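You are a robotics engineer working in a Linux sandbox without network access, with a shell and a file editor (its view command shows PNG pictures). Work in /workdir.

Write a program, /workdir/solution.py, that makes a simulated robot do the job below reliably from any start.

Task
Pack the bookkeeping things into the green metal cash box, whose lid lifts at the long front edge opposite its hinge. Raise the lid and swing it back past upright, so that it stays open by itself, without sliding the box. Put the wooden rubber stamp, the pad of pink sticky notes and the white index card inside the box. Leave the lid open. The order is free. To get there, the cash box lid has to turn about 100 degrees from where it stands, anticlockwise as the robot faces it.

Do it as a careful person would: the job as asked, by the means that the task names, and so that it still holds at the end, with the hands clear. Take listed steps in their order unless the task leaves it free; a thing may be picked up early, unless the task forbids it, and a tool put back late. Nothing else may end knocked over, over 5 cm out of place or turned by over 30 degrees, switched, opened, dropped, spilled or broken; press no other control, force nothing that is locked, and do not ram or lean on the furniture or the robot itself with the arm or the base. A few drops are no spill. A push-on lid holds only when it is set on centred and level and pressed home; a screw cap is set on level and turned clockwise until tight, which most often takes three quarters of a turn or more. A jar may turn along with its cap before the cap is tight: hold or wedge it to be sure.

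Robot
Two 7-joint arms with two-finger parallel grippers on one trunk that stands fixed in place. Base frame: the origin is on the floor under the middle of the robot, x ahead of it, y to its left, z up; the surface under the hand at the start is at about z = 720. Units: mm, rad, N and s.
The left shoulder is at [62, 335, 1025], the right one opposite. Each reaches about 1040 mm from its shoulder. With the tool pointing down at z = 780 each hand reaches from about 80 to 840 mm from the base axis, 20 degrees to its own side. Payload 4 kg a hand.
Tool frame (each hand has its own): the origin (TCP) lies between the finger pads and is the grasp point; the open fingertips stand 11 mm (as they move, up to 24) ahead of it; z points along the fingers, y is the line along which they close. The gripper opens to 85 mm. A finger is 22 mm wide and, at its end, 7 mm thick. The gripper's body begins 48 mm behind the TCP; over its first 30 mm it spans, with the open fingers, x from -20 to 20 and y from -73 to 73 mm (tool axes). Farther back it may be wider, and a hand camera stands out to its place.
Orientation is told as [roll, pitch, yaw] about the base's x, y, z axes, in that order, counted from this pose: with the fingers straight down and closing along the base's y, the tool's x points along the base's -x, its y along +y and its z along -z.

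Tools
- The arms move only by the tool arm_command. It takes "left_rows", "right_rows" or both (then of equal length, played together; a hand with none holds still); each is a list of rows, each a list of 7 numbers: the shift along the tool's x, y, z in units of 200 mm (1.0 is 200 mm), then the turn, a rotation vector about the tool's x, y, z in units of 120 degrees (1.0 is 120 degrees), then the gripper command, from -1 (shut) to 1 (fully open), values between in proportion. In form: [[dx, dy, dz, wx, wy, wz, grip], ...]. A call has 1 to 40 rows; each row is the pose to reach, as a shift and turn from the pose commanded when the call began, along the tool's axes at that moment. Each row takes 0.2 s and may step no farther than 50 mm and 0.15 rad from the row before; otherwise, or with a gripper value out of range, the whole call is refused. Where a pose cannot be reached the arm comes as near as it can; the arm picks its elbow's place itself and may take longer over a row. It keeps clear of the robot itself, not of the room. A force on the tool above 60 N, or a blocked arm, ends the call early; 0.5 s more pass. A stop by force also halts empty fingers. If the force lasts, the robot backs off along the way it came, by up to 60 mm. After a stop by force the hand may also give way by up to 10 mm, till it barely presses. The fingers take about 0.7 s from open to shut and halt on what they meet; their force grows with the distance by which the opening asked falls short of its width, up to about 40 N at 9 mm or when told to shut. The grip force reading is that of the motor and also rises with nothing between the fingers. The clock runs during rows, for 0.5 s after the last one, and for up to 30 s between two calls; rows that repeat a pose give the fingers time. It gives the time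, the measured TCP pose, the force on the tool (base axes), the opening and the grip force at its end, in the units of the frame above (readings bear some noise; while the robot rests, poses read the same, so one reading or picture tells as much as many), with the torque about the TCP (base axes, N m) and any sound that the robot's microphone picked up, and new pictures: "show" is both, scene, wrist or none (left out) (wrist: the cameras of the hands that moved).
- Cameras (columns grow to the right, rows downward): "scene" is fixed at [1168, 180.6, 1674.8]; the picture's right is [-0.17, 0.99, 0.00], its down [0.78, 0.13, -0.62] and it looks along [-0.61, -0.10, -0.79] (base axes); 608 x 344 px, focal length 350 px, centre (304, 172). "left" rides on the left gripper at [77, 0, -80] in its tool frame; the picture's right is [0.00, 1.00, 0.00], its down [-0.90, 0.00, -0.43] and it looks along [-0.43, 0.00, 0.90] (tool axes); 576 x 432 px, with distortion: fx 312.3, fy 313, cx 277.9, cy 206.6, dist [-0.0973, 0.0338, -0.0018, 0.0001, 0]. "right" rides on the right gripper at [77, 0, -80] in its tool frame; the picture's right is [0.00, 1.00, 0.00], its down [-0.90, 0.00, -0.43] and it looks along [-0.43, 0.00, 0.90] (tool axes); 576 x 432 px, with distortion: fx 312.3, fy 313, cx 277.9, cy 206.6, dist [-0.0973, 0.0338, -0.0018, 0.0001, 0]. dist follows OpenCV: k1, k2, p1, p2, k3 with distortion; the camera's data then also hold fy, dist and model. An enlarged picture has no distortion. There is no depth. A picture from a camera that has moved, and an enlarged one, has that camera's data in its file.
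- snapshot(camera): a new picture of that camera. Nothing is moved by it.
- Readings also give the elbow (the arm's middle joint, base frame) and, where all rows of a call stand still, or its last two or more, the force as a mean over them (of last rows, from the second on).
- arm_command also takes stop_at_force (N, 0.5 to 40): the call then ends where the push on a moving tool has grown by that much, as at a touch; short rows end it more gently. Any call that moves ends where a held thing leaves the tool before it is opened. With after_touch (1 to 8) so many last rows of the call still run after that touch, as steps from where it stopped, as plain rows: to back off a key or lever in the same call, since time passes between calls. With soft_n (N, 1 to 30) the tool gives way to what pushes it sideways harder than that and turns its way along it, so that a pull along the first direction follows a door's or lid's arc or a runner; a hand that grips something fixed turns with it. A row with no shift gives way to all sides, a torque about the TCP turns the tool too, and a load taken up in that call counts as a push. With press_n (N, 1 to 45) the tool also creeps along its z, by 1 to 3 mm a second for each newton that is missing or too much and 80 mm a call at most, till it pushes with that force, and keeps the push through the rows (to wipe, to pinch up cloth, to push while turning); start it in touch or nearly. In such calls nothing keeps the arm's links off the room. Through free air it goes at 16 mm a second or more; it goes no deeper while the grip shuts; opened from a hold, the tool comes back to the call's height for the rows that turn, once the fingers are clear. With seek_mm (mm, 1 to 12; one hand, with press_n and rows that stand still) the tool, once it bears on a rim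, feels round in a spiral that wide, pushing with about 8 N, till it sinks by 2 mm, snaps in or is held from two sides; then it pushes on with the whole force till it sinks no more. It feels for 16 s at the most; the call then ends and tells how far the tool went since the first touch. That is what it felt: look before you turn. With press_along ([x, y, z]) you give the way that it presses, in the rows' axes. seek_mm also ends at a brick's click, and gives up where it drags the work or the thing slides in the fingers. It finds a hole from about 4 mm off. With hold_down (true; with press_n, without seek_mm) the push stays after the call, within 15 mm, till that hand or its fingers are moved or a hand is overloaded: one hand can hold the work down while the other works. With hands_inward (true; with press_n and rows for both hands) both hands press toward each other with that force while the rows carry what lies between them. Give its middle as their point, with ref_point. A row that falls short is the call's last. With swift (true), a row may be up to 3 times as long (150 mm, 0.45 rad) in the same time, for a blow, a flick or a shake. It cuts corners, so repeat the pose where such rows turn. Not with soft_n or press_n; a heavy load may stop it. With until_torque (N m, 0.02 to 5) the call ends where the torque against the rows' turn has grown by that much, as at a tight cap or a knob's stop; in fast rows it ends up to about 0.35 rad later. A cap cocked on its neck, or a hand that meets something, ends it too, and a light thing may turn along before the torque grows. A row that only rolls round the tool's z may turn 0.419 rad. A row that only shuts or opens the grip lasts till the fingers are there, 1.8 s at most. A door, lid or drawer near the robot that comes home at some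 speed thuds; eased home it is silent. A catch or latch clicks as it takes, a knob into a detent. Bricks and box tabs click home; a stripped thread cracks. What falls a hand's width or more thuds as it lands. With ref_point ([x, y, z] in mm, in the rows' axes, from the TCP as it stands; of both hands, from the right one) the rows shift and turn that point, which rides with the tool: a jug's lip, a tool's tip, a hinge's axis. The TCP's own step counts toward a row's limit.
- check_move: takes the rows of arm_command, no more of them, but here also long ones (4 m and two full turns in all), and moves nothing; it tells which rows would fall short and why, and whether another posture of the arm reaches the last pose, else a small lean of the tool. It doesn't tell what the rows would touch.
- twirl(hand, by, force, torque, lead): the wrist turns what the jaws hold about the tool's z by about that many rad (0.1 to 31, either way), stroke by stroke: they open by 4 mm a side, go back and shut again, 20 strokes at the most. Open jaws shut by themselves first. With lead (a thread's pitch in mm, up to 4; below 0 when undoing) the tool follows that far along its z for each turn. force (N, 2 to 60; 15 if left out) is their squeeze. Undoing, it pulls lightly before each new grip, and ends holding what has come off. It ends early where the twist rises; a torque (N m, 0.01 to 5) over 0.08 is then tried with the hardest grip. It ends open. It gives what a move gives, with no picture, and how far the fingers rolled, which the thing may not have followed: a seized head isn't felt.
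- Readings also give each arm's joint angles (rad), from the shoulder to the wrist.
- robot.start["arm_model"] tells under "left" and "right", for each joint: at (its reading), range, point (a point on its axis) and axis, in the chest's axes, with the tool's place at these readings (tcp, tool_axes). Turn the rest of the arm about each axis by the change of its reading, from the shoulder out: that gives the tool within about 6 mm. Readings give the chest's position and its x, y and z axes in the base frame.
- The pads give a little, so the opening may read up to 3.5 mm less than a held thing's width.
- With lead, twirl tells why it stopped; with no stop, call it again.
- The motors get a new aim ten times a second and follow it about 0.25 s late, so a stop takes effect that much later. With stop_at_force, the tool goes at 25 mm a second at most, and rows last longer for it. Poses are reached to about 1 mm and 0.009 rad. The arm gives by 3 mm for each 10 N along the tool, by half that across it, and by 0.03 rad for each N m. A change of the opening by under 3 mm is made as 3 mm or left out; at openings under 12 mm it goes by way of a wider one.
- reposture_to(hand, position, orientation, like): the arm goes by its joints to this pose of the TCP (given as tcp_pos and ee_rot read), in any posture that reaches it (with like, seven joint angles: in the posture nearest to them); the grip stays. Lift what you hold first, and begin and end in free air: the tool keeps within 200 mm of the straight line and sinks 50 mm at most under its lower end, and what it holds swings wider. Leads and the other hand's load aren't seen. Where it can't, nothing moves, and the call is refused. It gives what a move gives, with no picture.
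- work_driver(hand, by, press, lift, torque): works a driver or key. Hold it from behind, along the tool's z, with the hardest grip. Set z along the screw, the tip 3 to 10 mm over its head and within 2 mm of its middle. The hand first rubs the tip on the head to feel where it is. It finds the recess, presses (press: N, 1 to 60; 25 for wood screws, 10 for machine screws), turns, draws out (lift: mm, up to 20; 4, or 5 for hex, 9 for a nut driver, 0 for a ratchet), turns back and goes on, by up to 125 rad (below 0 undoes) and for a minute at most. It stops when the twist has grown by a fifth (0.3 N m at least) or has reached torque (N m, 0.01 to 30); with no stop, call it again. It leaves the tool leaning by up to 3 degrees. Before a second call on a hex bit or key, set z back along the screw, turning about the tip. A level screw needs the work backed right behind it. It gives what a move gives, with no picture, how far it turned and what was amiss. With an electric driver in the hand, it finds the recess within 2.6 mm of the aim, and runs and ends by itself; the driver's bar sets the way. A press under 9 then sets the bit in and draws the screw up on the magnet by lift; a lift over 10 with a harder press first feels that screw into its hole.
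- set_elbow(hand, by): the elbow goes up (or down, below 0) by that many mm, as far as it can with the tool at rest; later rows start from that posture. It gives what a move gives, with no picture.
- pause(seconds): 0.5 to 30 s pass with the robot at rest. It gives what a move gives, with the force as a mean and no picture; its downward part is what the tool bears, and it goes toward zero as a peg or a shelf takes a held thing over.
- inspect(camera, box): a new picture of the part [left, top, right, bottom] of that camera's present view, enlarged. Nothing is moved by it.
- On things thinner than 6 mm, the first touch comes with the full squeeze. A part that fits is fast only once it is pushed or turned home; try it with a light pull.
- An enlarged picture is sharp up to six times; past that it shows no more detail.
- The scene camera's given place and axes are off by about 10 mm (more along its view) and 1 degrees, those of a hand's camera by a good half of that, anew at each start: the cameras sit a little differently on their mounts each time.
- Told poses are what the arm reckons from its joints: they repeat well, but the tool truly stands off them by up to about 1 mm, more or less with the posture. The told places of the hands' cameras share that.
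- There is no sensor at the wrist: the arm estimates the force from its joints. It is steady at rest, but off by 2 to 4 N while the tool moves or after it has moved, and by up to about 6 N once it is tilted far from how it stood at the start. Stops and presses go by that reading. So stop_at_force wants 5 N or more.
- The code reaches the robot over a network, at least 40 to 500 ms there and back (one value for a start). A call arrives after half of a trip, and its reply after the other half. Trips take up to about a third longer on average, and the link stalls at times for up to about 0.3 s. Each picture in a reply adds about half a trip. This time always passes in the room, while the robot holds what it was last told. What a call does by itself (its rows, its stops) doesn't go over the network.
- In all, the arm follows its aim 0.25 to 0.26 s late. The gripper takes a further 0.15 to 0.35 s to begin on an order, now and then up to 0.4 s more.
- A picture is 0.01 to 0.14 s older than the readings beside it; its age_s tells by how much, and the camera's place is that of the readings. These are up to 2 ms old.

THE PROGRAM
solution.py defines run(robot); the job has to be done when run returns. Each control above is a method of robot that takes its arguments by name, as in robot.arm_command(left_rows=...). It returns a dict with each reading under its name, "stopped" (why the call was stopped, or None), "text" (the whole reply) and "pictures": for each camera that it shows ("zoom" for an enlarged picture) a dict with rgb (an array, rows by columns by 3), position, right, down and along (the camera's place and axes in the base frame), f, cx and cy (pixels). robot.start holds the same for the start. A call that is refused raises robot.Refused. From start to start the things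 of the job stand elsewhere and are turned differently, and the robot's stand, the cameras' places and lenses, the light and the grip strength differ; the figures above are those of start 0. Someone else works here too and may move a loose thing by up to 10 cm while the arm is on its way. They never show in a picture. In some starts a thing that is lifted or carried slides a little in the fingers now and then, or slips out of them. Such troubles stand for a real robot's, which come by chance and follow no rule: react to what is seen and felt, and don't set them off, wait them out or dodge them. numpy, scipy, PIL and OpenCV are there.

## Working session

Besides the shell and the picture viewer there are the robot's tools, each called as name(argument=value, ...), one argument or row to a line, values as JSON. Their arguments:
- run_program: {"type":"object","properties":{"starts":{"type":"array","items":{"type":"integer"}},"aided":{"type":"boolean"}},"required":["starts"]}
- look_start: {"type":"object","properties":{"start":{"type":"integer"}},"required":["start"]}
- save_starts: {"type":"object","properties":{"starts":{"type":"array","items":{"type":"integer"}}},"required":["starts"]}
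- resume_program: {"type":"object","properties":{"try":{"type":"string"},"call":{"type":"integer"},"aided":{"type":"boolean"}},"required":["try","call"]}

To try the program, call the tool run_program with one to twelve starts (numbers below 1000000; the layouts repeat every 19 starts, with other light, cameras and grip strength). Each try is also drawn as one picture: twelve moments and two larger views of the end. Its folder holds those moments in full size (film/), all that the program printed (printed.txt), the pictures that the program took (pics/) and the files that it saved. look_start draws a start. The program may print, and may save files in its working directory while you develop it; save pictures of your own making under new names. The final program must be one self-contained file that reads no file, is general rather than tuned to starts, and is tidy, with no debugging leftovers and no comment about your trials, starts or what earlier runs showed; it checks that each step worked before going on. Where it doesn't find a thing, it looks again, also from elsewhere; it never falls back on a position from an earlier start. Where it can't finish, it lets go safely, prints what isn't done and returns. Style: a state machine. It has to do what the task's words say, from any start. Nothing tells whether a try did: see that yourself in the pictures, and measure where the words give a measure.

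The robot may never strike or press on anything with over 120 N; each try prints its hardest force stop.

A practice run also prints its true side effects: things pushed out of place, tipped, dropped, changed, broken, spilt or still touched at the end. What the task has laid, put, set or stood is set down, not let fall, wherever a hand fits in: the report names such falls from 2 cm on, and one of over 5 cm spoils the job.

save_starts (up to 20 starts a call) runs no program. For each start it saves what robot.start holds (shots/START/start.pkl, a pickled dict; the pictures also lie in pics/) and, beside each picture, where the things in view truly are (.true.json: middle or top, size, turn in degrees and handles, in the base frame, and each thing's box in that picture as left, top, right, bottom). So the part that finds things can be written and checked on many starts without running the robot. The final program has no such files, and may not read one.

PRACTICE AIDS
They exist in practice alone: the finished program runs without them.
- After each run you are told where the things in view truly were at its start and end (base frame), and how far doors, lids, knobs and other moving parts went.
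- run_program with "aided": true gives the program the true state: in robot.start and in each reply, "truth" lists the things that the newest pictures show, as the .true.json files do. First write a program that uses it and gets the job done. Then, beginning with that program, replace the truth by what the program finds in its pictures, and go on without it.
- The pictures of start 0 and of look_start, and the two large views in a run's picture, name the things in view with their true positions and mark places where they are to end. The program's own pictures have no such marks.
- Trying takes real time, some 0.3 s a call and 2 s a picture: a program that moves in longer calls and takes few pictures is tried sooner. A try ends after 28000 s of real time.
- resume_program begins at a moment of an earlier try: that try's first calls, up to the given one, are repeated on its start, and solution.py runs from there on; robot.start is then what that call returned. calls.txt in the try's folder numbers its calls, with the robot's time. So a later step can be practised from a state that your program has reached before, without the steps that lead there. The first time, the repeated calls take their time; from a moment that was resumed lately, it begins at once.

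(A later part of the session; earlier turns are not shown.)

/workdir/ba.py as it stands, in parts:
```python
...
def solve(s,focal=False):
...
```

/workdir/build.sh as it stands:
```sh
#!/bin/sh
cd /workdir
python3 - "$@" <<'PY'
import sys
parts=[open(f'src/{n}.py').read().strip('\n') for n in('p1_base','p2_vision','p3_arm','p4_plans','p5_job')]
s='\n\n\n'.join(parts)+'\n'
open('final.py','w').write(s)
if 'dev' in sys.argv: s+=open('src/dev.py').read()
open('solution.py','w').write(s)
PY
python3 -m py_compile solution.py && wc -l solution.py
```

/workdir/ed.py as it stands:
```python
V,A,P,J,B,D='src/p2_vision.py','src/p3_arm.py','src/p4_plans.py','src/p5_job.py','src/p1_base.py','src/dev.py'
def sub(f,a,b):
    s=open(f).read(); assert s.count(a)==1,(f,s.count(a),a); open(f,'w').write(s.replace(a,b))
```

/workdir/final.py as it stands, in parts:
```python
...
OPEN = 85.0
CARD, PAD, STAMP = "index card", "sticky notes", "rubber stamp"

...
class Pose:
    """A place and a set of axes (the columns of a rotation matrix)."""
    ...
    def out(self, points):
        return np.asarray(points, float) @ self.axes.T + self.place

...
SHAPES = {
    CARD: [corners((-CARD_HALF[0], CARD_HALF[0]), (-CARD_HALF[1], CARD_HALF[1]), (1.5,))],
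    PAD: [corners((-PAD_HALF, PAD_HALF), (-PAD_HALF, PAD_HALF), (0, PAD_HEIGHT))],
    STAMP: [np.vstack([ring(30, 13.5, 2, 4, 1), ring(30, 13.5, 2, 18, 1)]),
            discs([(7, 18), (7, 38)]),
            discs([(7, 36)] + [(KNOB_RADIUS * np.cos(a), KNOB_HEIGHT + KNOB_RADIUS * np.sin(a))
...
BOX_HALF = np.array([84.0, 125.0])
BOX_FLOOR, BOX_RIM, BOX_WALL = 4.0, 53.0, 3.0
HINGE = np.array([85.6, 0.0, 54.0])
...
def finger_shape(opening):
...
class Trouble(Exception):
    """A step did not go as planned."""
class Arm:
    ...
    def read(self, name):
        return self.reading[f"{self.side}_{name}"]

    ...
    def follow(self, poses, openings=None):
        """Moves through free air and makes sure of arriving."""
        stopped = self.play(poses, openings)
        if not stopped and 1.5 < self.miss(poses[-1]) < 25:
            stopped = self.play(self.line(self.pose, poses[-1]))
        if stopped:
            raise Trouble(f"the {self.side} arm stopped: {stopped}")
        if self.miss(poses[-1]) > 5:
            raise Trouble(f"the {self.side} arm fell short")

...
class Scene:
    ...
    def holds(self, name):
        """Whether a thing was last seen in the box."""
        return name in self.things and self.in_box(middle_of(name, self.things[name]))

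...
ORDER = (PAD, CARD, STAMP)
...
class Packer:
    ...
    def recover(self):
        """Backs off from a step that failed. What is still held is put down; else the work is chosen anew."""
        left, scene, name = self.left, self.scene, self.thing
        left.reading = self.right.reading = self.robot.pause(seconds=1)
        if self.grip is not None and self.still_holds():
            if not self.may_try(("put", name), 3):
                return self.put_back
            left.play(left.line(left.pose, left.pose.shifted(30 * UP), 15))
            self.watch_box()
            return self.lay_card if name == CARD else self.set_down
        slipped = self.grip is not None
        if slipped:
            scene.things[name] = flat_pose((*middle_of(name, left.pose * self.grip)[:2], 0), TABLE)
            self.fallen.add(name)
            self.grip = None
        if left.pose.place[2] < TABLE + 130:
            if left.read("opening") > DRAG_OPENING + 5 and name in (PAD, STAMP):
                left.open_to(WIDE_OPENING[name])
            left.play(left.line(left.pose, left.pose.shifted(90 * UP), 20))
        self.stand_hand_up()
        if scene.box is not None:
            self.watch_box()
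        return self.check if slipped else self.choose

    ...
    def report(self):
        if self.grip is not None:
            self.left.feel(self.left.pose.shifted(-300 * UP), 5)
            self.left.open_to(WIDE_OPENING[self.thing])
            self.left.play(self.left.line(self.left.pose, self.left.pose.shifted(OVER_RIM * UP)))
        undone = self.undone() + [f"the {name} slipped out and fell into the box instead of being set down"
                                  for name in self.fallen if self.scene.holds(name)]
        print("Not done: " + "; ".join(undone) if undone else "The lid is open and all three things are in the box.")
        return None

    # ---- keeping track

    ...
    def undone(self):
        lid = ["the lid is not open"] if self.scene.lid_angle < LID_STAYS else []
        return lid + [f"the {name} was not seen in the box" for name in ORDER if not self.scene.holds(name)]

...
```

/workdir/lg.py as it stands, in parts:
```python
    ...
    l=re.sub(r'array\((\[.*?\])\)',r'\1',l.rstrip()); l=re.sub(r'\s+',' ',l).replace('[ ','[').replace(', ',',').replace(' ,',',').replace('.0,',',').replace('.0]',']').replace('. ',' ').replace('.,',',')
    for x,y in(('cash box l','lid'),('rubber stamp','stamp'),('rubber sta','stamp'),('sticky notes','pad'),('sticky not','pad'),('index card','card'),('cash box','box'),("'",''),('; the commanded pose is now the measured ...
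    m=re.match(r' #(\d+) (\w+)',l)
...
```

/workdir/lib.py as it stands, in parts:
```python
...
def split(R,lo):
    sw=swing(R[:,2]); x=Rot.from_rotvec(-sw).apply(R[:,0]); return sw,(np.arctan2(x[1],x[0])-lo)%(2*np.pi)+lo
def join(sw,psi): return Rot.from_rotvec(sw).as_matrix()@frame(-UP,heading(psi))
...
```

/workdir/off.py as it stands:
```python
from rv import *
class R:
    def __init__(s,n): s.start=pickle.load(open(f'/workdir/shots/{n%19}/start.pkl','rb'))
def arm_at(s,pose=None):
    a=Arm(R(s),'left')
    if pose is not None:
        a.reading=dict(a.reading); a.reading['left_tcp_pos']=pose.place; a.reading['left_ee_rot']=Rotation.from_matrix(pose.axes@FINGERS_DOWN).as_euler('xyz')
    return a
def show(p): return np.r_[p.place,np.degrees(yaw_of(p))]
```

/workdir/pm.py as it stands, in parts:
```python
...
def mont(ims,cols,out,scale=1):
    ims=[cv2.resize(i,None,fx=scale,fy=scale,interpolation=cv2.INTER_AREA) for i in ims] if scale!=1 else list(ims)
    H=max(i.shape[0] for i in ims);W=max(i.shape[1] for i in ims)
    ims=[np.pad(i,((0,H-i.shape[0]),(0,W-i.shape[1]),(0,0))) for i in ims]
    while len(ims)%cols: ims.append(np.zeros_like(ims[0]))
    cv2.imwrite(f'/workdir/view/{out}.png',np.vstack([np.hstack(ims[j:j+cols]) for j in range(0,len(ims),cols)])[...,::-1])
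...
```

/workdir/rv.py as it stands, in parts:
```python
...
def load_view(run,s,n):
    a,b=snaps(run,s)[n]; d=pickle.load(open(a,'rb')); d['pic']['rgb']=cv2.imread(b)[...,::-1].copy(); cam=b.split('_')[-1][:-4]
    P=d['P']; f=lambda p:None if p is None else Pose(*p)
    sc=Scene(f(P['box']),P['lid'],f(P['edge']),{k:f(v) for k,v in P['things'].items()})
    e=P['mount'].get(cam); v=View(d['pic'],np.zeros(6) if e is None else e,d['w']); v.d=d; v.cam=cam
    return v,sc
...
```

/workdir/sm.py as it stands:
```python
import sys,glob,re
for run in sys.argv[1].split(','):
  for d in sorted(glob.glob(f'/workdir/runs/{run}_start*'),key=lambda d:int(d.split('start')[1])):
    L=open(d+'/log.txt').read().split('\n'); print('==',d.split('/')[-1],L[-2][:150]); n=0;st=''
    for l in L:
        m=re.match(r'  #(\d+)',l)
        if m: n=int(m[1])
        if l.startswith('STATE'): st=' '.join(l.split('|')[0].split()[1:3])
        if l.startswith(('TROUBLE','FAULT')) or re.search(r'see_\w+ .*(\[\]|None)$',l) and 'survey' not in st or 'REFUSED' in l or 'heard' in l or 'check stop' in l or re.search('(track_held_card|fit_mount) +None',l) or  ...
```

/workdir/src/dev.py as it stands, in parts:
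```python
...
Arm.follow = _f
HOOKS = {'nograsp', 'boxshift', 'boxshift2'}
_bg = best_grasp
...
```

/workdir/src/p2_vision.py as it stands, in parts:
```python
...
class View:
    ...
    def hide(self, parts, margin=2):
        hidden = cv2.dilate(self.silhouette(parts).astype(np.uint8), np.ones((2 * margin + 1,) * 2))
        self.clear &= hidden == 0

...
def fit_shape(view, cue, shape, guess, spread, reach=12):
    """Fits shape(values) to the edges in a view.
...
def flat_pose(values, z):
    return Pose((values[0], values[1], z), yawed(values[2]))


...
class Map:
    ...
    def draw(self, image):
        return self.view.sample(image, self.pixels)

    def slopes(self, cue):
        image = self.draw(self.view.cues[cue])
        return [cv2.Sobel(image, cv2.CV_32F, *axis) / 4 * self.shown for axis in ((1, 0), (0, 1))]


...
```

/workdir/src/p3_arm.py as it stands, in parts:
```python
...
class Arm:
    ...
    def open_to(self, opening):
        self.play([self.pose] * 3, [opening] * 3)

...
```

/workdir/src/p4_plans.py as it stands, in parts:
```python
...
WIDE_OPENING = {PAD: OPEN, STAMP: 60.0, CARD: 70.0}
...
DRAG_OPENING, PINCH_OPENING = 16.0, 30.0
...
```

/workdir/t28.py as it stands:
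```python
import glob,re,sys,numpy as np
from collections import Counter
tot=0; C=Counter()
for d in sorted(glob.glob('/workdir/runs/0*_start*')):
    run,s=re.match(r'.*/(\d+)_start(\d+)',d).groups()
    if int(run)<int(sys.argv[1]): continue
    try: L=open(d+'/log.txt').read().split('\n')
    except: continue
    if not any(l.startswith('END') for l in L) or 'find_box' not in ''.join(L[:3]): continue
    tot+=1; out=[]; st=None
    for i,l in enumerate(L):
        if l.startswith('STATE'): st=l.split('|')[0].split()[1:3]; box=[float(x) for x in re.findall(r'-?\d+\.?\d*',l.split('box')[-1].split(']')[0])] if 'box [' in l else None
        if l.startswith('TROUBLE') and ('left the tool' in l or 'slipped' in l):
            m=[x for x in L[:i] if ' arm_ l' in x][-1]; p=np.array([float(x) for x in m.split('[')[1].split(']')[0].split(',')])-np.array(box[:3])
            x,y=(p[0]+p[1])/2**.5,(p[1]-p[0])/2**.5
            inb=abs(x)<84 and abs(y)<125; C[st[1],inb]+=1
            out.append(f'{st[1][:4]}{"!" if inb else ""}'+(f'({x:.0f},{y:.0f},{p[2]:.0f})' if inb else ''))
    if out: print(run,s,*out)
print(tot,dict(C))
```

```bash
cd /workdir && python3 - <<'EOF'
from ed import *
sub(B,'"index card", "sticky notes", "rubber stamp"','"index card", "sticky-note pad", "rubber stamp"')
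sub(A,'''            raise Trouble(f"the {self.side} arm stopped: {stopped}")''','''            raise Trouble(stopped)''')
sub(J,'''                                  for name in self.fallen if self.scene.holds(name)]''','''                                  for name in ORDER if name in self.fallen and self.scene.holds(name)]''')
sub(D,"HOOKS = {'nograsp', 'boxshift', 'boxshift2'}","HOOKS = set()")
sub('rv.py',"{k:f(v) for k,v in P['things'].items()}","{k.replace('sticky notes',PAD):f(v) for k,v in P['things'].items()}")
sub('rv.py',"    P=d['P'];","    P=d['P']; P['thing']=P['thing'] and P['thing'].replace('sticky notes',PAD);")
sub('lg.py',"('sticky notes','pad'),","('sticky-note pad','pad'),('sticky notes','pad'),")
EOF
./build.sh; awk 'length>120{print FILENAME": "FNR": "$0}' final.py; python3 -m pyflakes final.py 2>&1 | head; python3 - <<'EOF'
import re,ast
s=open('/workdir/final.py').read()
names=set(re.findall(r'^\s*def (\w+)',s,re.M))|set(re.findall(r'\b([A-Z][A-Z_]{2,})\b',s))
print([n for n in names if len(re.findall(r'\b'+n+r'\b',s))<2])
EOF
```

```text
1625 solution.py
final.py: 338:         step = np.linalg.solve(slopes.T * weights @ slopes + np.eye(len(values)), slopes.T @ (weights * offsets) - drift)
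python3.13: No module named pyflakes
['DIST_WELSCH', '__mul__', 'MORPH_CLOSE', 'MORPH_ELLIPSE', 'TCP', 'BORDER_CONSTANT', 'MORPH_OPEN', 'BOX_WALL']
```

```bash
cd /workdir && python3 - <<'EOF'
from ed import *
sub(V,'''        step = np.linalg.solve(slopes.T * weights @ slopes + np.eye(len(values)), slopes.T @ (weights * offsets) - drift)''','''        weighted = slopes.T * weights
        step = np.linalg.solve(weighted @ slopes + np.eye(len(values)), weighted @ offsets - drift)''')
sub(B,'BOX_FLOOR, BOX_RIM, BOX_WALL = 4.0, 53.0, 3.0','BOX_FLOOR, BOX_RIM = 4.0, 53.0')
EOF
./build.sh dev
```

```text
1737 solution.py
```

run_program(
  starts=[46,47,48,49,50,51,52,53,54,55,56,57],
  aided=true,
)

```text
start 46: the program ran to its end; ended at 269 s after 165 calls; force stops 0; side effects: none; picture: runs/031_start46/film.png
truly, at the start (base frame, mm): cash box lid middle [518.0, -189.0, 796.0], turned to -0.0 degrees (shut 0.0, open 105.0); rubber stamp middle [658.0, 146.0, 759.0], turned -120.0 degrees; sticky notes middle [561.0, 194.0, 725.0], turned 113.0 degrees; index card middle [763.0, 353.0, 721.0], turned -150.0 degrees
truly, at the end (base frame, mm): cash box lid middle [612.0, -95.0, 854.0], turned to 105.0 degrees (shut 0.0, open 105.0); rubber stamp middle [441.0, -138.0, 763.0], turned -136.0 degrees; cash box top [520.0, -187.0, 724.0], turned -45.0 degrees; sticky notes middle [519.0, -158.0, 729.0], turned -45.0 degrees; index card middle [565.0, -232.0, 725.0], turned -134.0 degrees; cash box middle [520.0, -187.0, 746.0], turned -45.0 degrees
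truly, parts that move: cash box lid turns from 0 (shut) to 105 (open) degrees: -0 at the start, -0 to 105 on the way, 105 at the end
grasp: the sticky-note pad is not where it was
The lid is open and all three things are in the box.

start 47: the program ran to its end; ended at 264 s after 141 calls; force stops 0; side effects: none; picture: runs/031_start47/film.png
truly, at the start (base frame, mm): cash box lid middle [518.0, -189.0, 796.0], turned to -0.0 degrees (shut 0.0, open 105.0); rubber stamp middle [647.0, 61.0, 759.0], turned 34.0 degrees; sticky notes middle [348.0, 1.0, 725.0], turned -117.0 degrees; index card middle [728.0, 334.0, 721.0], turned -111.0 degrees
truly, at the end (base frame, mm): cash box lid middle [612.0, -96.0, 854.0], turned to 105.0 degrees (shut 0.0, open 105.0); rubber stamp middle [443.0, -165.0, 763.0], turned -45.0 degrees; cash box top [520.0, -187.0, 724.0], turned -45.0 degrees; sticky notes middle [513.0, -151.0, 729.0], turned -135.0 degrees; index card middle [573.0, -236.0, 725.0], turned -138.0 degrees; cash box middle [520.0, -187.0, 746.0], turned -45.0 degrees
truly, parts that move: cash box lid turns from 0 (shut) to 105 (open) degrees: -0 at the start, -0 to 105 on the way, 105 at the end
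set_down: stopped in row 9 (left hand): the held thing left the tool; the commanded pose is now the measured one
Not done: the sticky-note pad slipped out and fell into the box instead of being set down

start 48: the program ran to its end; ended at 305 s after 204 calls; force stops 0; side effects: none; picture: runs/031_start48/film.png
truly, at the start (base frame, mm): cash box lid middle [518.0, -189.0, 796.0], turned to -0.0 degrees (shut 0.0, open 105.0); rubber stamp middle [630.0, 12.0, 759.0], turned 143.0 degrees; sticky notes middle [637.0, 169.0, 725.0], turned 61.0 degrees; index card middle [704.0, 330.0, 721.0], turned 38.0 degrees; cash box middle [520.0, -187.0, 746.0], turned -45.0 degrees
truly, at the end (base frame, mm): cash box lid middle [612.0, -95.0, 854.0], turned to 105.0 degrees (shut 0.0, open 105.0); rubber stamp middle [444.0, -166.0, 763.0], turned 135.0 degrees; cash box top [520.0, -187.0, 724.0], turned -45.0 degrees; sticky notes middle [522.0, -159.0, 729.0], turned -135.0 degrees; index card middle [567.0, -234.0, 725.0], turned 46.0 degrees; cash box middle [520.0, -187.0, 746.0], turned -45.0 degrees
truly, parts that move: cash box lid turns from 0 (shut) to 105 (open) degrees: -0 at the start, -0 to 105 on the way, 105 at the end
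set_down: stopped in row 12 (left hand): the held thing left the tool; the commanded pose is now the measured one
The lid is open and all three things are in the box.

start 49: the program ran to its end; ended at 310 s after 197 calls; force stops 0; side effects: none; picture: runs/031_start49/film.png
truly, at the start (base frame, mm): cash box lid middle [518.0, -189.0, 796.0], turned to -0.0 degrees (shut 0.0, open 105.0); rubber stamp middle [564.0, -46.0, 759.0], turned 78.0 degrees; sticky notes middle [414.0, 23.0, 725.0], turned 106.0 degrees; index card middle [647.0, 228.0, 721.0], turned -153.0 degrees; cash box middle [520.0, -187.0, 746.0], turned -45.0 degrees
truly, at the end (base frame, mm): cash box lid middle [612.0, -95.0, 854.0], turned to 105.0 degrees (shut 0.0, open 105.0); rubber stamp middle [442.0, -165.0, 763.0], turned 134.0 degrees; cash box top [520.0, -187.0, 724.0], turned -45.0 degrees; sticky notes middle [520.0, -158.0, 729.0], turned 45.0 degrees; index card middle [565.0, -237.0, 725.0], turned -132.0 degrees; cash box middle [520.0, -187.0, 746.0], turned -45.0 degrees
truly, parts that move: cash box lid turns from 0 (shut) to 105 (open) degrees: -0 at the start, -0 to 105 on the way, 105 at the end
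grasp: the sticky-note pad is not where it was
The lid is open and all three things are in the box.

start 50: the program ran to its end; ended at 264 s after 159 calls; force stops 0; side effects: none; picture: runs/031_start50/film.png
truly, at the start (base frame, mm): cash box lid middle [483.0, -224.0, 796.0], turned to -0.0 degrees (shut 0.0, open 105.0); rubber stamp middle [575.0, -5.0, 759.0], turned 18.0 degrees; sticky notes middle [453.0, 34.0, 725.0], turned 91.0 degrees; index card middle [718.0, 226.0, 721.0], turned 97.0 degrees; cash box middle [484.0, -223.0, 746.0], turned -45.0 degrees
truly, at the end (base frame, mm): cash box lid middle [576.0, -131.0, 854.0], turned to 105.0 degrees (shut 0.0, open 105.0); rubber stamp middle [405.0, -201.0, 763.0], turned -44.0 degrees; cash box top [484.0, -223.0, 724.0], turned -45.0 degrees; sticky notes middle [483.0, -193.0, 729.0], turned 135.0 degrees; index card middle [509.0, -246.0, 733.0], turned 125.0 degrees; cash box middle [484.0, -223.0, 746.0], turned -45.0 degrees
truly, parts that move: cash box lid turns from 0 (shut) to 105 (open) degrees: -0 at the start, -0 to 105 on the way, 105 at the end
The lid is open and all three things are in the box.

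start 51: the program ran to its end; ended at 306 s after 172 calls; force stops 0; side effects: none; picture: runs/031_start51/film.png
truly, at the start (base frame, mm): cash box lid middle [518.0, -189.0, 796.0], turned to -0.0 degrees (shut 0.0, open 105.0); rubber stamp middle [597.0, 167.0, 759.0], turned 125.0 degrees; sticky notes middle [535.0, 82.0, 725.0], turned -60.0 degrees; index card middle [725.0, 401.0, 721.0], turned 47.0 degrees; cash box middle [520.0, -187.0, 746.0], turned -45.0 degrees
truly, at the end (base frame, mm): cash box lid middle [612.0, -96.0, 854.0], turned to 105.0 degrees (shut 0.0, open 105.0); rubber stamp middle [435.0, -173.0, 763.0], turned 135.0 degrees; cash box top [520.0, -188.0, 724.0], turned -45.0 degrees; sticky notes middle [520.0, -158.0, 729.0], turned -135.0 degrees; index card middle [566.0, -233.0, 725.0], turned 45.0 degrees; cash box middle [520.0, -188.0, 746.0], turned -45.0 degrees
truly, parts that move: cash box lid turns from 0 (shut) to 105 (open) degrees: -0 at the start, -0 to 105 on the way, 105 at the end
The lid is open and all three things are in the box.

start 52: the program ran to its end; ended at 313 s after 207 calls; force stops 0; side effects: none; picture: runs/031_start52/film.png
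truly, at the start (base frame, mm): cash box lid middle [483.0, -224.0, 796.0], turned to -0.0 degrees (shut 0.0, open 105.0); rubber stamp middle [556.0, 202.0, 759.0], turned -129.0 degrees; sticky notes middle [578.0, -4.0, 725.0], turned -18.0 degrees; index card middle [725.0, 355.0, 721.0], turned -172.0 degrees; cash box middle [484.0, -223.0, 746.0], turned -45.0 degrees
truly, at the end (base frame, mm): cash box lid middle [576.0, -131.0, 854.0], turned to 105.0 degrees (shut 0.0, open 105.0); rubber stamp middle [405.0, -172.0, 763.0], turned -135.0 degrees; cash box top [484.0, -223.0, 724.0], turned -45.0 degrees; sticky notes middle [484.0, -192.0, 729.0], turned 135.0 degrees; index card middle [526.0, -261.0, 729.0], turned -144.0 degrees; cash box middle [484.0, -223.0, 746.0], turned -45.0 degrees
truly, parts that move: cash box lid turns from 0 (shut) to 105 (open) degrees: -0 at the start, -0 to 105 on the way, 105 at the end
set_down: stopped in row 31 (left hand): the held thing left the tool; the commanded pose is now the measured one
The lid is open and all three things are in the box.

start 53: the program ran to its end; ended at 330 s after 169 calls; force stops 0; side effects: none; picture: runs/031_start53/film.png
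truly, at the start (base frame, mm): cash box lid middle [554.0, -154.0, 796.0], turned to -0.0 degrees (shut 0.0, open 105.0); rubber stamp middle [457.0, 37.0, 759.0], turned -104.0 degrees; sticky notes middle [565.0, 220.0, 725.0], turned -93.0 degrees; index card middle [776.0, 235.0, 721.0], turned -17.0 degrees
truly, at the end (base frame, mm): cash box lid middle [647.0, -60.0, 854.0], turned to 105.0 degrees (shut 0.0, open 105.0); rubber stamp middle [476.0, -112.0, 763.0], turned -136.0 degrees; cash box top [555.0, -152.0, 724.0], turned -45.0 degrees; sticky notes middle [554.0, -122.0, 729.0], turned 135.0 degrees; index card middle [584.0, -181.0, 732.0], turned -47.0 degrees; cash box middle [555.0, -152.0, 746.0], turned -45.0 degrees
truly, parts that move: cash box lid turns from 0 (shut) to 105 (open) degrees: -0 at the start, -0 to 105 on the way, 105 at the end
The lid is open and all three things are in the box.

start 54: the program ran to its end; ended at 307 s after 178 calls; force stops 0; side effects: none; picture: runs/031_start54/film.png
truly, at the start (base frame, mm): cash box lid middle [483.0, -224.0, 796.0], turned to -0.0 degrees (shut 0.0, open 105.0); rubber stamp middle [535.0, -47.0, 759.0], turned -173.0 degrees; sticky notes middle [577.0, 71.0, 725.0], turned 58.0 degrees; index card middle [728.0, 315.0, 721.0], turned -82.0 degrees; cash box middle [484.0, -223.0, 746.0], turned -45.0 degrees
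truly, at the end (base frame, mm): cash box lid middle [576.0, -131.0, 854.0], turned to 105.0 degrees (shut 0.0, open 105.0); rubber stamp middle [399.0, -207.0, 763.0], turned 135.0 degrees; cash box top [484.0, -223.0, 724.0], turned -45.0 degrees; sticky notes middle [482.0, -192.0, 729.0], turned -45.0 degrees; index card middle [503.0, -250.0, 733.0], turned -56.0 degrees; cash box middle [484.0, -223.0, 746.0], turned -45.0 degrees
truly, parts that move: cash box lid turns from 0 (shut) to 105 (open) degrees: -0 at the start, -0 to 105 on the way, 105 at the end
The lid is open and all three things are in the box.

start 55: the program ran to its end; ended at 344 s after 202 calls; force stops 0; side effects: none; picture: runs/031_start55/film.png
truly, at the start (base frame, mm): cash box lid middle [589.0, -189.0, 796.0], turned to -0.0 degrees (shut 0.0, open 105.0); rubber stamp middle [687.0, 30.0, 759.0], turned -134.0 degrees; sticky notes middle [527.0, 44.0, 725.0], turned -130.0 degrees; index card middle [750.0, 277.0, 721.0], turned 9.0 degrees
truly, at the end (base frame, mm): cash box lid middle [682.0, -96.0, 854.0], turned to 105.0 degrees (shut 0.0, open 105.0); rubber stamp middle [507.0, -173.0, 763.0], turned -45.0 degrees; cash box top [590.0, -187.0, 724.0], turned -45.0 degrees; sticky notes middle [578.0, -145.0, 729.0], turned 134.0 degrees; index card middle [629.0, -235.0, 725.0], turned 40.0 degrees; cash box middle [590.0, -187.0, 746.0], turned -45.0 degrees
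truly, parts that move: cash box lid turns from 0 (shut) to 105 (open) degrees: -0 at the start, -0 to 105 on the way, 105 at the end
The lid is open and all three things are in the box.

start 56: the program ran to its end; ended at 383 s after 225 calls; force stops 0; side effects: none; picture: runs/031_start56/film.png
truly, at the start (base frame, mm): cash box lid middle [518.0, -189.0, 796.0], turned to -0.0 degrees (shut 0.0, open 105.0); rubber stamp middle [607.0, 30.0, 759.0], turned -99.0 degrees; sticky notes middle [448.0, 37.0, 725.0], turned -44.0 degrees; index card middle [745.0, 218.0, 721.0], turned -28.0 degrees; cash box middle [520.0, -187.0, 746.0], turned -45.0 degrees
truly, at the end (base frame, mm): cash box lid middle [612.0, -96.0, 854.0], turned to 105.0 degrees (shut 0.0, open 105.0); rubber stamp middle [442.0, -168.0, 763.0], turned -45.0 degrees; cash box top [520.0, -188.0, 724.0], turned -45.0 degrees; sticky notes middle [521.0, -161.0, 729.0], turned -136.0 degrees; index card middle [547.0, -213.0, 733.0], turned -46.0 degrees; cash box middle [520.0, -188.0, 746.0], turned -45.0 degrees
truly, parts that move: cash box lid turns from 0 (shut) to 105 (open) degrees: -0 at the start, -0 to 105 on the way, 105 at the end
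The lid is open and all three things are in the box.

start 57: the program ran to its end; ended at 259 s after 162 calls; force stops 0; side effects: none; picture: runs/031_start57/film.png
truly, at the start (base frame, mm): cash box lid middle [518.0, -189.0, 796.0], turned to -0.0 degrees (shut 0.0, open 105.0); rubber stamp middle [726.0, 149.0, 759.0], turned -40.0 degrees; sticky notes middle [483.0, 151.0, 725.0], turned -131.0 degrees; index card middle [846.0, 315.0, 721.0], turned 91.0 degrees; cash box middle [520.0, -187.0, 746.0], turned -45.0 degrees
truly, at the end (base frame, mm): cash box lid middle [612.0, -95.0, 854.0], turned to 105.0 degrees (shut 0.0, open 105.0); rubber stamp middle [442.0, -166.0, 763.0], turned -45.0 degrees; cash box top [520.0, -187.0, 724.0], turned -45.0 degrees; sticky notes middle [520.0, -158.0, 729.0], turned 136.0 degrees; index card middle [548.0, -206.0, 733.0], turned 108.0 degrees; cash box middle [520.0, -187.0, 746.0], turned -45.0 degrees
truly, parts that move: cash box lid turns from 0 (shut) to 105 (open) degrees: -0 at the start, -0 to 105 on the way, 105 at the end
grasp: the sticky-note pad is not where it was
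The lid is open and all three things are in the box.
```

```bash
cd /workdir && python3 sm.py 031 | cut -c1-170; python3 lg.py 031 47 40 60 | head -40; python3 t28.py 31; grep -h "carry" runs/031_*/log.txt | awk '{print $2, $(NF-12),$(NF-10),$(NF-9),$(NF-8)}' | head -0; grep -h "carry stic" runs/031_*/log.txt | cut -c25-70 | sort -k5 -n | tail -18
```

```text
== 031_start46 END cpu 35.327598534 {'box': 1, 'survey': 1, 'lid': 1, 'sticky-note pad': 2, 'recover': 1, 'index card': 1, 'rubber stamp': 1, 'review': 1}
   38 grasp sticky-note | TROUBLE grasp the sticky-note pad is not where it was
== 031_start47 END cpu 26.623653943 {'box': 1, 'survey': 1, 'lid': 1, 'sticky-note pad': 1, 'recover': 1, 'index card': 1, 'rubber stamp': 1, 'review': 1}
   57 set_down sticky-note | TROUBLE set_down stopped in row 9 (left hand): the held thing left the tool; the commanded pose is now the measured one
== 031_start48 END cpu 37.212640572 {'box': 1, 'survey': 1, ('park', 'rubber stamp'): 1, 'lid': 1, 'sticky-note pad': 2, 'recover': 1, 'index card': 1, 'rubber stamp
   80 set_down sticky-note | TROUBLE set_down stopped in row 12 (left hand): the held thing left the tool; the commanded pose is now the measured one
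== 031_start49 END cpu 35.533019379 {'box': 1, 'survey': 1, ('park', 'rubber stamp'): 1, 'lid': 1, 'sticky-note pad': 2, 'recover': 1, 'index card': 1, 'rubber stamp
   1 find_box None |  fit_mount None
   76 grasp sticky-note | TROUBLE grasp the sticky-note pad is not where it was
   152 lay_card index |  track_held_card None
== 031_start50 END cpu 30.999455571 {'box': 1, 'survey': 1, 'lid': 1, 'sticky-note pad': 1, 'index card': 1, 'rubber stamp': 1, 'review': 1}
   114 lay_card index |  track_held_card None
== 031_start51 END cpu 39.174987199 {'box': 1, 'survey': 1, ('park', 'sticky-note pad'): 1, 'lid': 1, 'sticky-note pad': 1, 'index card': 1, 'rubber stamp': 1, 'revi
== 031_start52 END cpu 42.29866492 {'box': 1, 'survey': 1, ('park', 'sticky-note pad'): 1, 'lid': 1, 'sticky-note pad': 2, 'recover': 1, 'index card': 1, 'rubber sta
   86 set_down sticky-note | TROUBLE set_down stopped in row 31 (left hand): the held thing left the tool; the commanded pose is now the measured one
== 031_start53 END cpu 43.13118244 {'box': 1, 'survey': 1, 'lid': 1, 'sticky-note pad': 1, 'index card': 1, 'rubber stamp': 1, 'review': 1}
   61 locate index |  see_card []
   64 locate index |  see_card []
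   64 locate index |  see_colour_in_box index card None
   67 locate index |  see_card []
   67 locate index |  see_colour_in_box index card None
   73 locate index |  see_table_edge None
== 031_start54 END cpu 38.860975112 {'box': 1, 'survey': 1, ('park', 'rubber stamp'): 1, 'lid': 1, 'sticky-note pad': 1, 'index card': 1, 'rubber stamp': 1, 'review'
== 031_start55 END cpu 37.277582049 {'box': 1, 'survey': 1, ('park', 'rubber stamp'): 1, ('park', 'sticky-note pad'): 1, 'lid': 1, 'sticky-note pad': 1, 'index card'
== 031_start56 END cpu 39.620024065 {'box': 1, 'survey': 1, ('park', 'rubber stamp'): 1, ('park', 'sticky-note pad'): 1, 'lid': 1, 'sticky-note pad': 1, 'index card'
   17 find_parking rubber |  see_table_edge None
== 031_start57 END cpu 31.600462069 {'box': 1, 'survey': 1, 'lid': 1, 'sticky-note pad': 2, 'recover': 1, 'index card': 1, 'rubber stamp': 1, 'review': 1}
   38 grasp sticky-note | TROUBLE grasp the sticky-note pad is not where it was
   75 locate index |  see_table_edge None
 #40 snap left 
 see_solid pad [(0.97,[347.7,1.2,720,63.2],1.0)]
STATE grasp pad 
 #42 arm_ l n=4 [347.7,1.1,826.5] F [0.8,-1.9,0.2] w 85.3 0.1
 #43 snap left 
 see_solid pad [(0.98,[347.5,1.5,720,63.1],1.0)]
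 #45 arm_ l n=2 [346.6,1.9,780.5] F [0.4,-1.5,-0.1] w 85.3 0.0
 #46 arm_ l n=1 [347.7,0.5,782.3] F [0.5,-0.9,0.5] w 85.3 0.1
 #47 snap left 
 see_solid pad [(0.98,[347.4,1.5,720,63.3],1.0)]
 #48 arm_ l n=3 [347.8,0.7,782.2] F [0.4,-1,0.5] w 85.3 0.1
 #49 arm_ l n=1 [347.8,2.4,766.5] F [0.7,-0.4,1.8] w 85.3 0.0
 #50 arm_ l n=8 stop_at [347.3,1.3,737.4] F [0.6,-1.6,0.4] w 85.3 0.1
 #51 arm_ l n=3 [347.4,1.3,737.6] F [0.3,-1.3,2.9] w 76.0 41.2
 #52 arm_ l n=3 [347,0.6,753.1] F [0.8,-0.5,-0.7] w 76.0 41.1
STATE set_down pad 
 carry pad len 46 z 21.0 21.0 21.0 inside 44.0 twist [-117 -136.] cpu 0.0
 #54 arm_ l n=3 [372.6,-36.3,752.2] F [1.6,-1.5,-0.7] w 76.0 41.7
 #55 snap right  T:pad [373,-36,740],-135,0
 track_box (0.97,[514.1,-182.1,720,43.3],105.0)
 carry pad len 253 z 21.0 71.0 36.0 inside 88.0 twist [-135 -136.] cpu 0.8
 #57 arm_ l n=9 [519.6,-159.1,768] F [-0.2,-1.5,0.5] w 34.0 2.2 stopped in row 9 (left hand): the held thing left the tool
TROUBLE set_down stopped in row 9 (left hand): the held thing left the tool
STATE recover pad 
 #58 paus l n=0 [519.7,-159.2,768.1] F [0.3,-0.7,0] w 0.0 33.7
 #59 arm_ l n=5 [519.9,-159.4,773] F [0.7,-1.4,1.2] w 0.0 33.8 stopped in row 1 (left hand): the held thing left the tool
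 #60 snap right  T:pad [513,-151,729],-135,0
 track_box (0.97,[514.8,-186.3,720,45.2],105.0)
STATE check pad 
031 47 stic!(20,20,48)
031 48 stic
031 52 stic
12 {('sticky-note', np.True_): 1, ('sticky-note', np.False_): 2}
pad len 253 z 21.0 71.0 36.0 inside 89.0 twist
pad len 265 z 21.0 21.0 21.0 inside 54.0 twist
pad len 286 z 21.0 21.0 21.0 inside 54.0 twist
pad len 317 z 21.0 21.0 21.0 inside 59.0 twist
pad len 338 z 21.0 76.0 36.0 inside 42.0 twist
pad len 398 z 21.0 21.0 21.0 inside 79.0 twist
pad len 429 z 21.0 101.0 21.0 inside 38.0 twis
pad len 46 z 21.0 21.0 21.0 inside 44.0 twist 
pad len 584 z 21.0 101.0 21.0 inside 82.0 twis
pad len 657 z 21.0 96.0 36.0 inside 79.0 twist
pad len 8 z 21.0 21.0 21.0 inside 85.0 twist [
pad len 117 z 22.0 22.0 21.0 inside 208.0 twis
pad len 123 z 22.0 22.0 21.0 inside 89.0 twist
pad len 159 z 22.0 22.0 21.0 inside 83.0 twist
pad len 160 z 22.0 37.0 21.0 inside 117.0 twis
pad len 251 z 22.0 71.0 36.0 inside 87.0 twist
pad len 252 z 22.0 71.0 36.0 inside 86.0 twist
pad len 256 z 22.0 86.0 36.0 inside 98.0 twist
```

```bash
cd /workdir && python3 - <<'EOF'
from ed import *
sub(J,'''            if left.read("opening") > DRAG_OPENING + 5 and name in (PAD, STAMP):
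                left.open_to(WIDE_OPENING[name])
''','''            may_pinch = left.read("opening") > DRAG_OPENING + 5 and name in (PAD, STAMP)
            left.open_to(WIDE_OPENING[name] if may_pinch else max(left.asked_opening, DRAG_OPENING))
''')
sub(J,'''        undone = self.undone() + [f"the {name} slipped out and fell into the box instead of being set down"
                                  for name in ORDER if name in self.fallen and self.scene.holds(name)]
        print("Not done: " + "; ".join(undone) if undone else "The lid is open and all three things are in the box.")
''','''        undone = self.undone()
        print("Not done: " + "; ".join(undone) if undone else "The lid is open and all three things are in the box.")
        for name in ORDER:
            if name in self.fallen and self.scene.holds(name):
                print(f"The {name} was not set down: it slipped out of the fingers and fell into the box.")
''')
EOF
python3 lg.py 031 53 60 76 s; python3 lg.py 031 49 150 160; python3 rv.py 3 031:53:61,64,67,70 031:49:152 031:50:114
```

```text
 #60 snap left  T:pad [554,-122,729],135,0
 see_solid pad [(0.99,[554.8,-123.4,724,45 ],1.0)]
STATE locate card 
 #61 snap scene 
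 see_card []
 #64 snap left 
 see_card []
 see_colour_in_box card None
 #67 snap left 
 see_card []
 see_colour_in_box card None
 #70 snap left 
 see_card [(1,[779.8,232.7,720,163.6],1.0)]
 #73 snap left 
 see_card [(1,[778.3,233.3,720,163.4],1.0)]
 see_table_edge None
STATE slide_card card 
 #76 snap left 
 see_card [(1,[777.3,233.6,720,163.5],1.0)]
 #151 arm_ l n=17 [525.8,-242.4,843.1] F [0,-0.7,-0.9] w 2.3 22.4
 #152 snap right  T:card [573,-241,818],-135,38
 track_held_card None
 #153 arm_ l n=1 [525.5,-243.3,842.9] F [-0.4,1.2,-0.6] w 2.3 22.5
 #154 arm_ l n=14 stop_at [525.1,-243.1,776.2] F [1.2,-1.1,0.1] w 2.3 22.5
 #155 arm_ l n=13 [512.5,-231.2,786.5] F [1.7,-1,-3.4] w 70.4 0.1
 #156 arm_ l n=4 [497.8,-218.1,812.1] F [1.6,-0.2,-1.9] w 70.4 0.1
 #157 arm_ l n=4 [497.4,-217.4,878.6] F [0.5,-0.7,-3.9] w 70.4 0.1
 #159 arm_ l n=26 [599.2,265.3,1004.7] F [-0.5,-0.6,-1.8] w 85.1 0.0
 #160 repo l n=0 [500.4,265.6,1004.6] F [1.1,0.6,0] w 85.1 0.0
STATE check card 
```

View /workdir/view/a.png

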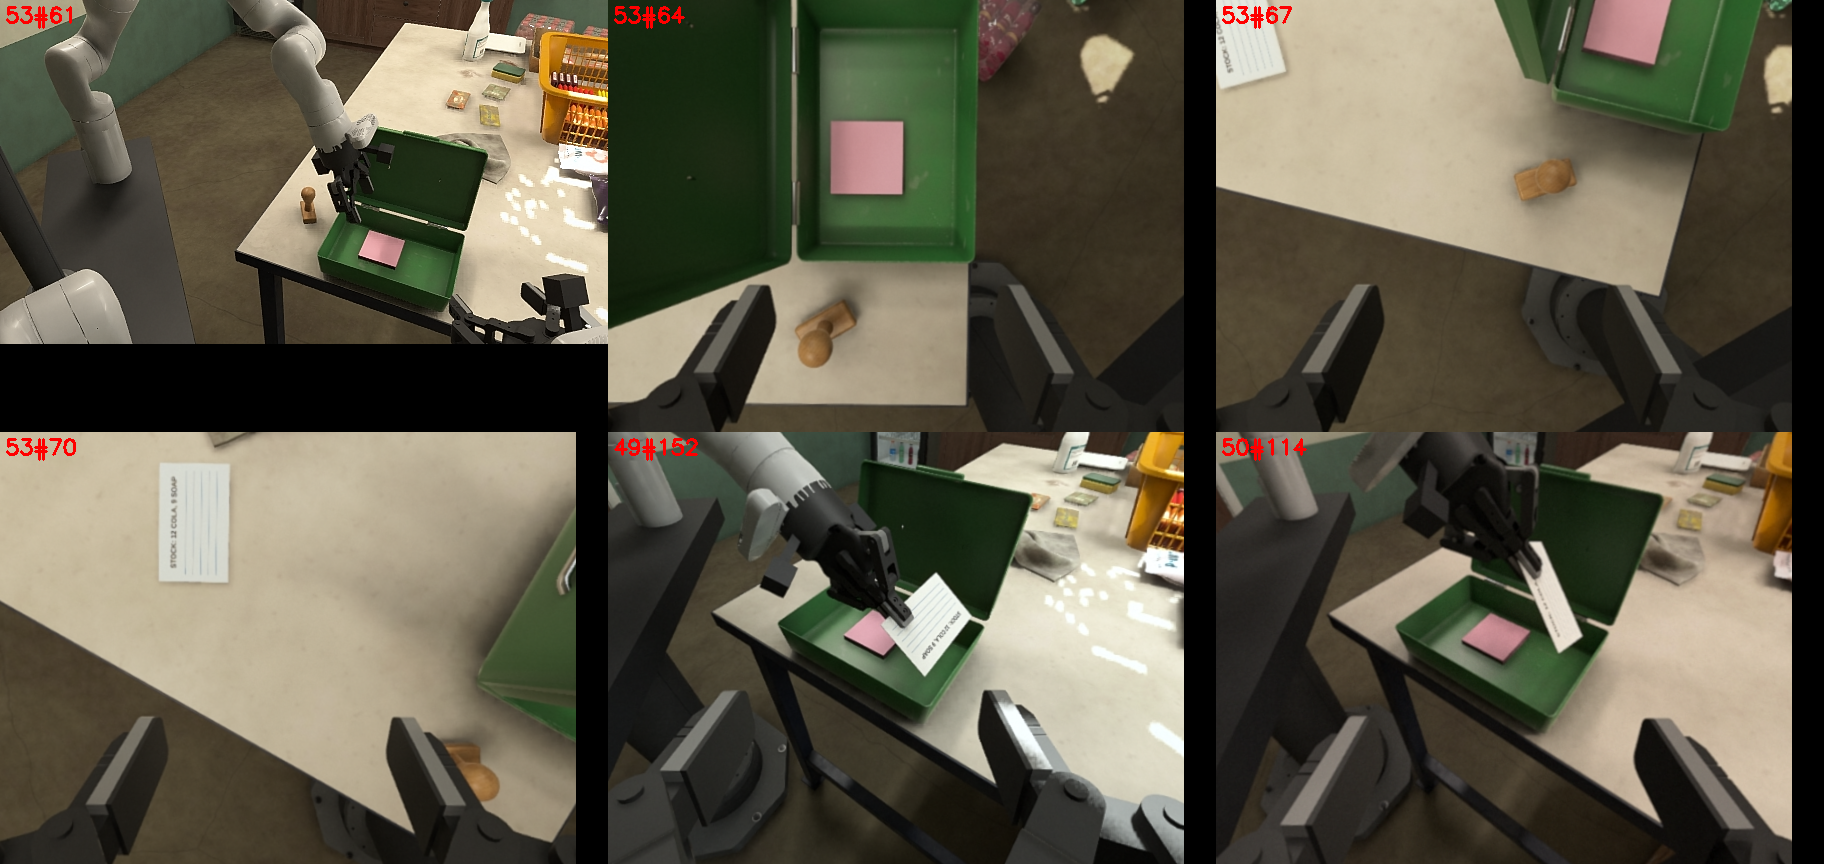

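```bash
cd /workdir && cat > t29.py <<'EOF'
from off import *
import re
ims=[]
for d in sorted(glob.glob('/workdir/runs/031_start*')):
    run,s=re.match(r'.*/(\d+)_start(\d+)',d).groups()
    L=open(d+'/log.txt').read().split('\n')
    for i,l in enumerate(L):
        if 'track_held_card' in l:
            n=int(re.match(r'  #(\d+)',L[i-1])[1]); v,sc=load_view(run,s,n)
            left=Pose(*v.d['P']['left']); card=left*Pose(*v.d['P']['grip'])
            v.hide([left.out(part) for part in finger_shape(0)], 4)
            shape=lambda values:[(card * flat_pose(values, 0)).out(SHAPES[CARD][0])]
            vals,sup,vis=fit_shape(v, CARD, shape, (0, 0, 0), (15, 15, 0.3), 20)
            print(s,n,vals[:2],round(np.degrees(vals[2]),1),round(sup,2),round(vis,2),v.d['P']['mount']['right'] is not None)
            if 'None' in l:
                im=draw(v,shape((0,0,0))); im=draw(v,shape(vals),im,(0,0,255)); im[~v.clear]//=2; ims.append(cv2.resize(im[50:290,200:440],None,fx=2.5,fy=2.5))
mont(ims,2,'a',1)
EOF
python3 t29.py
```

```text
46 117 [-1.8  0.1] -0.2 1.0 0.76 True
47 97 [-1.9  1.1] -0.7 1.0 0.76 True
48 157 [-2.1 -2.1] 0.1 0.98 0.83 True
49 152 [ 1.2 -1.7] -0.2 0.58 0.76 True
50 114 [ 0.4 -2.2] -2.2 0.6 0.6 True
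51 125 [ 0.6 -1.6] -0.1 0.88 0.83 True
52 162 [3.6 0.3] -1.5 0.98 0.79 True
53 124 [ 1.3 -2.7] 0.4 0.68 0.74 True
54 135 [ 0.8 -8. ] -2.5 0.9 0.63 True
55 155 [ 0.7 -1.9] 0.1 0.98 0.82 True
56 179 [-1.1  4.8] -0.1 0.96 0.72 True
57 115 [-1.6 -4.4] -1.9 0.98 0.69 True
```

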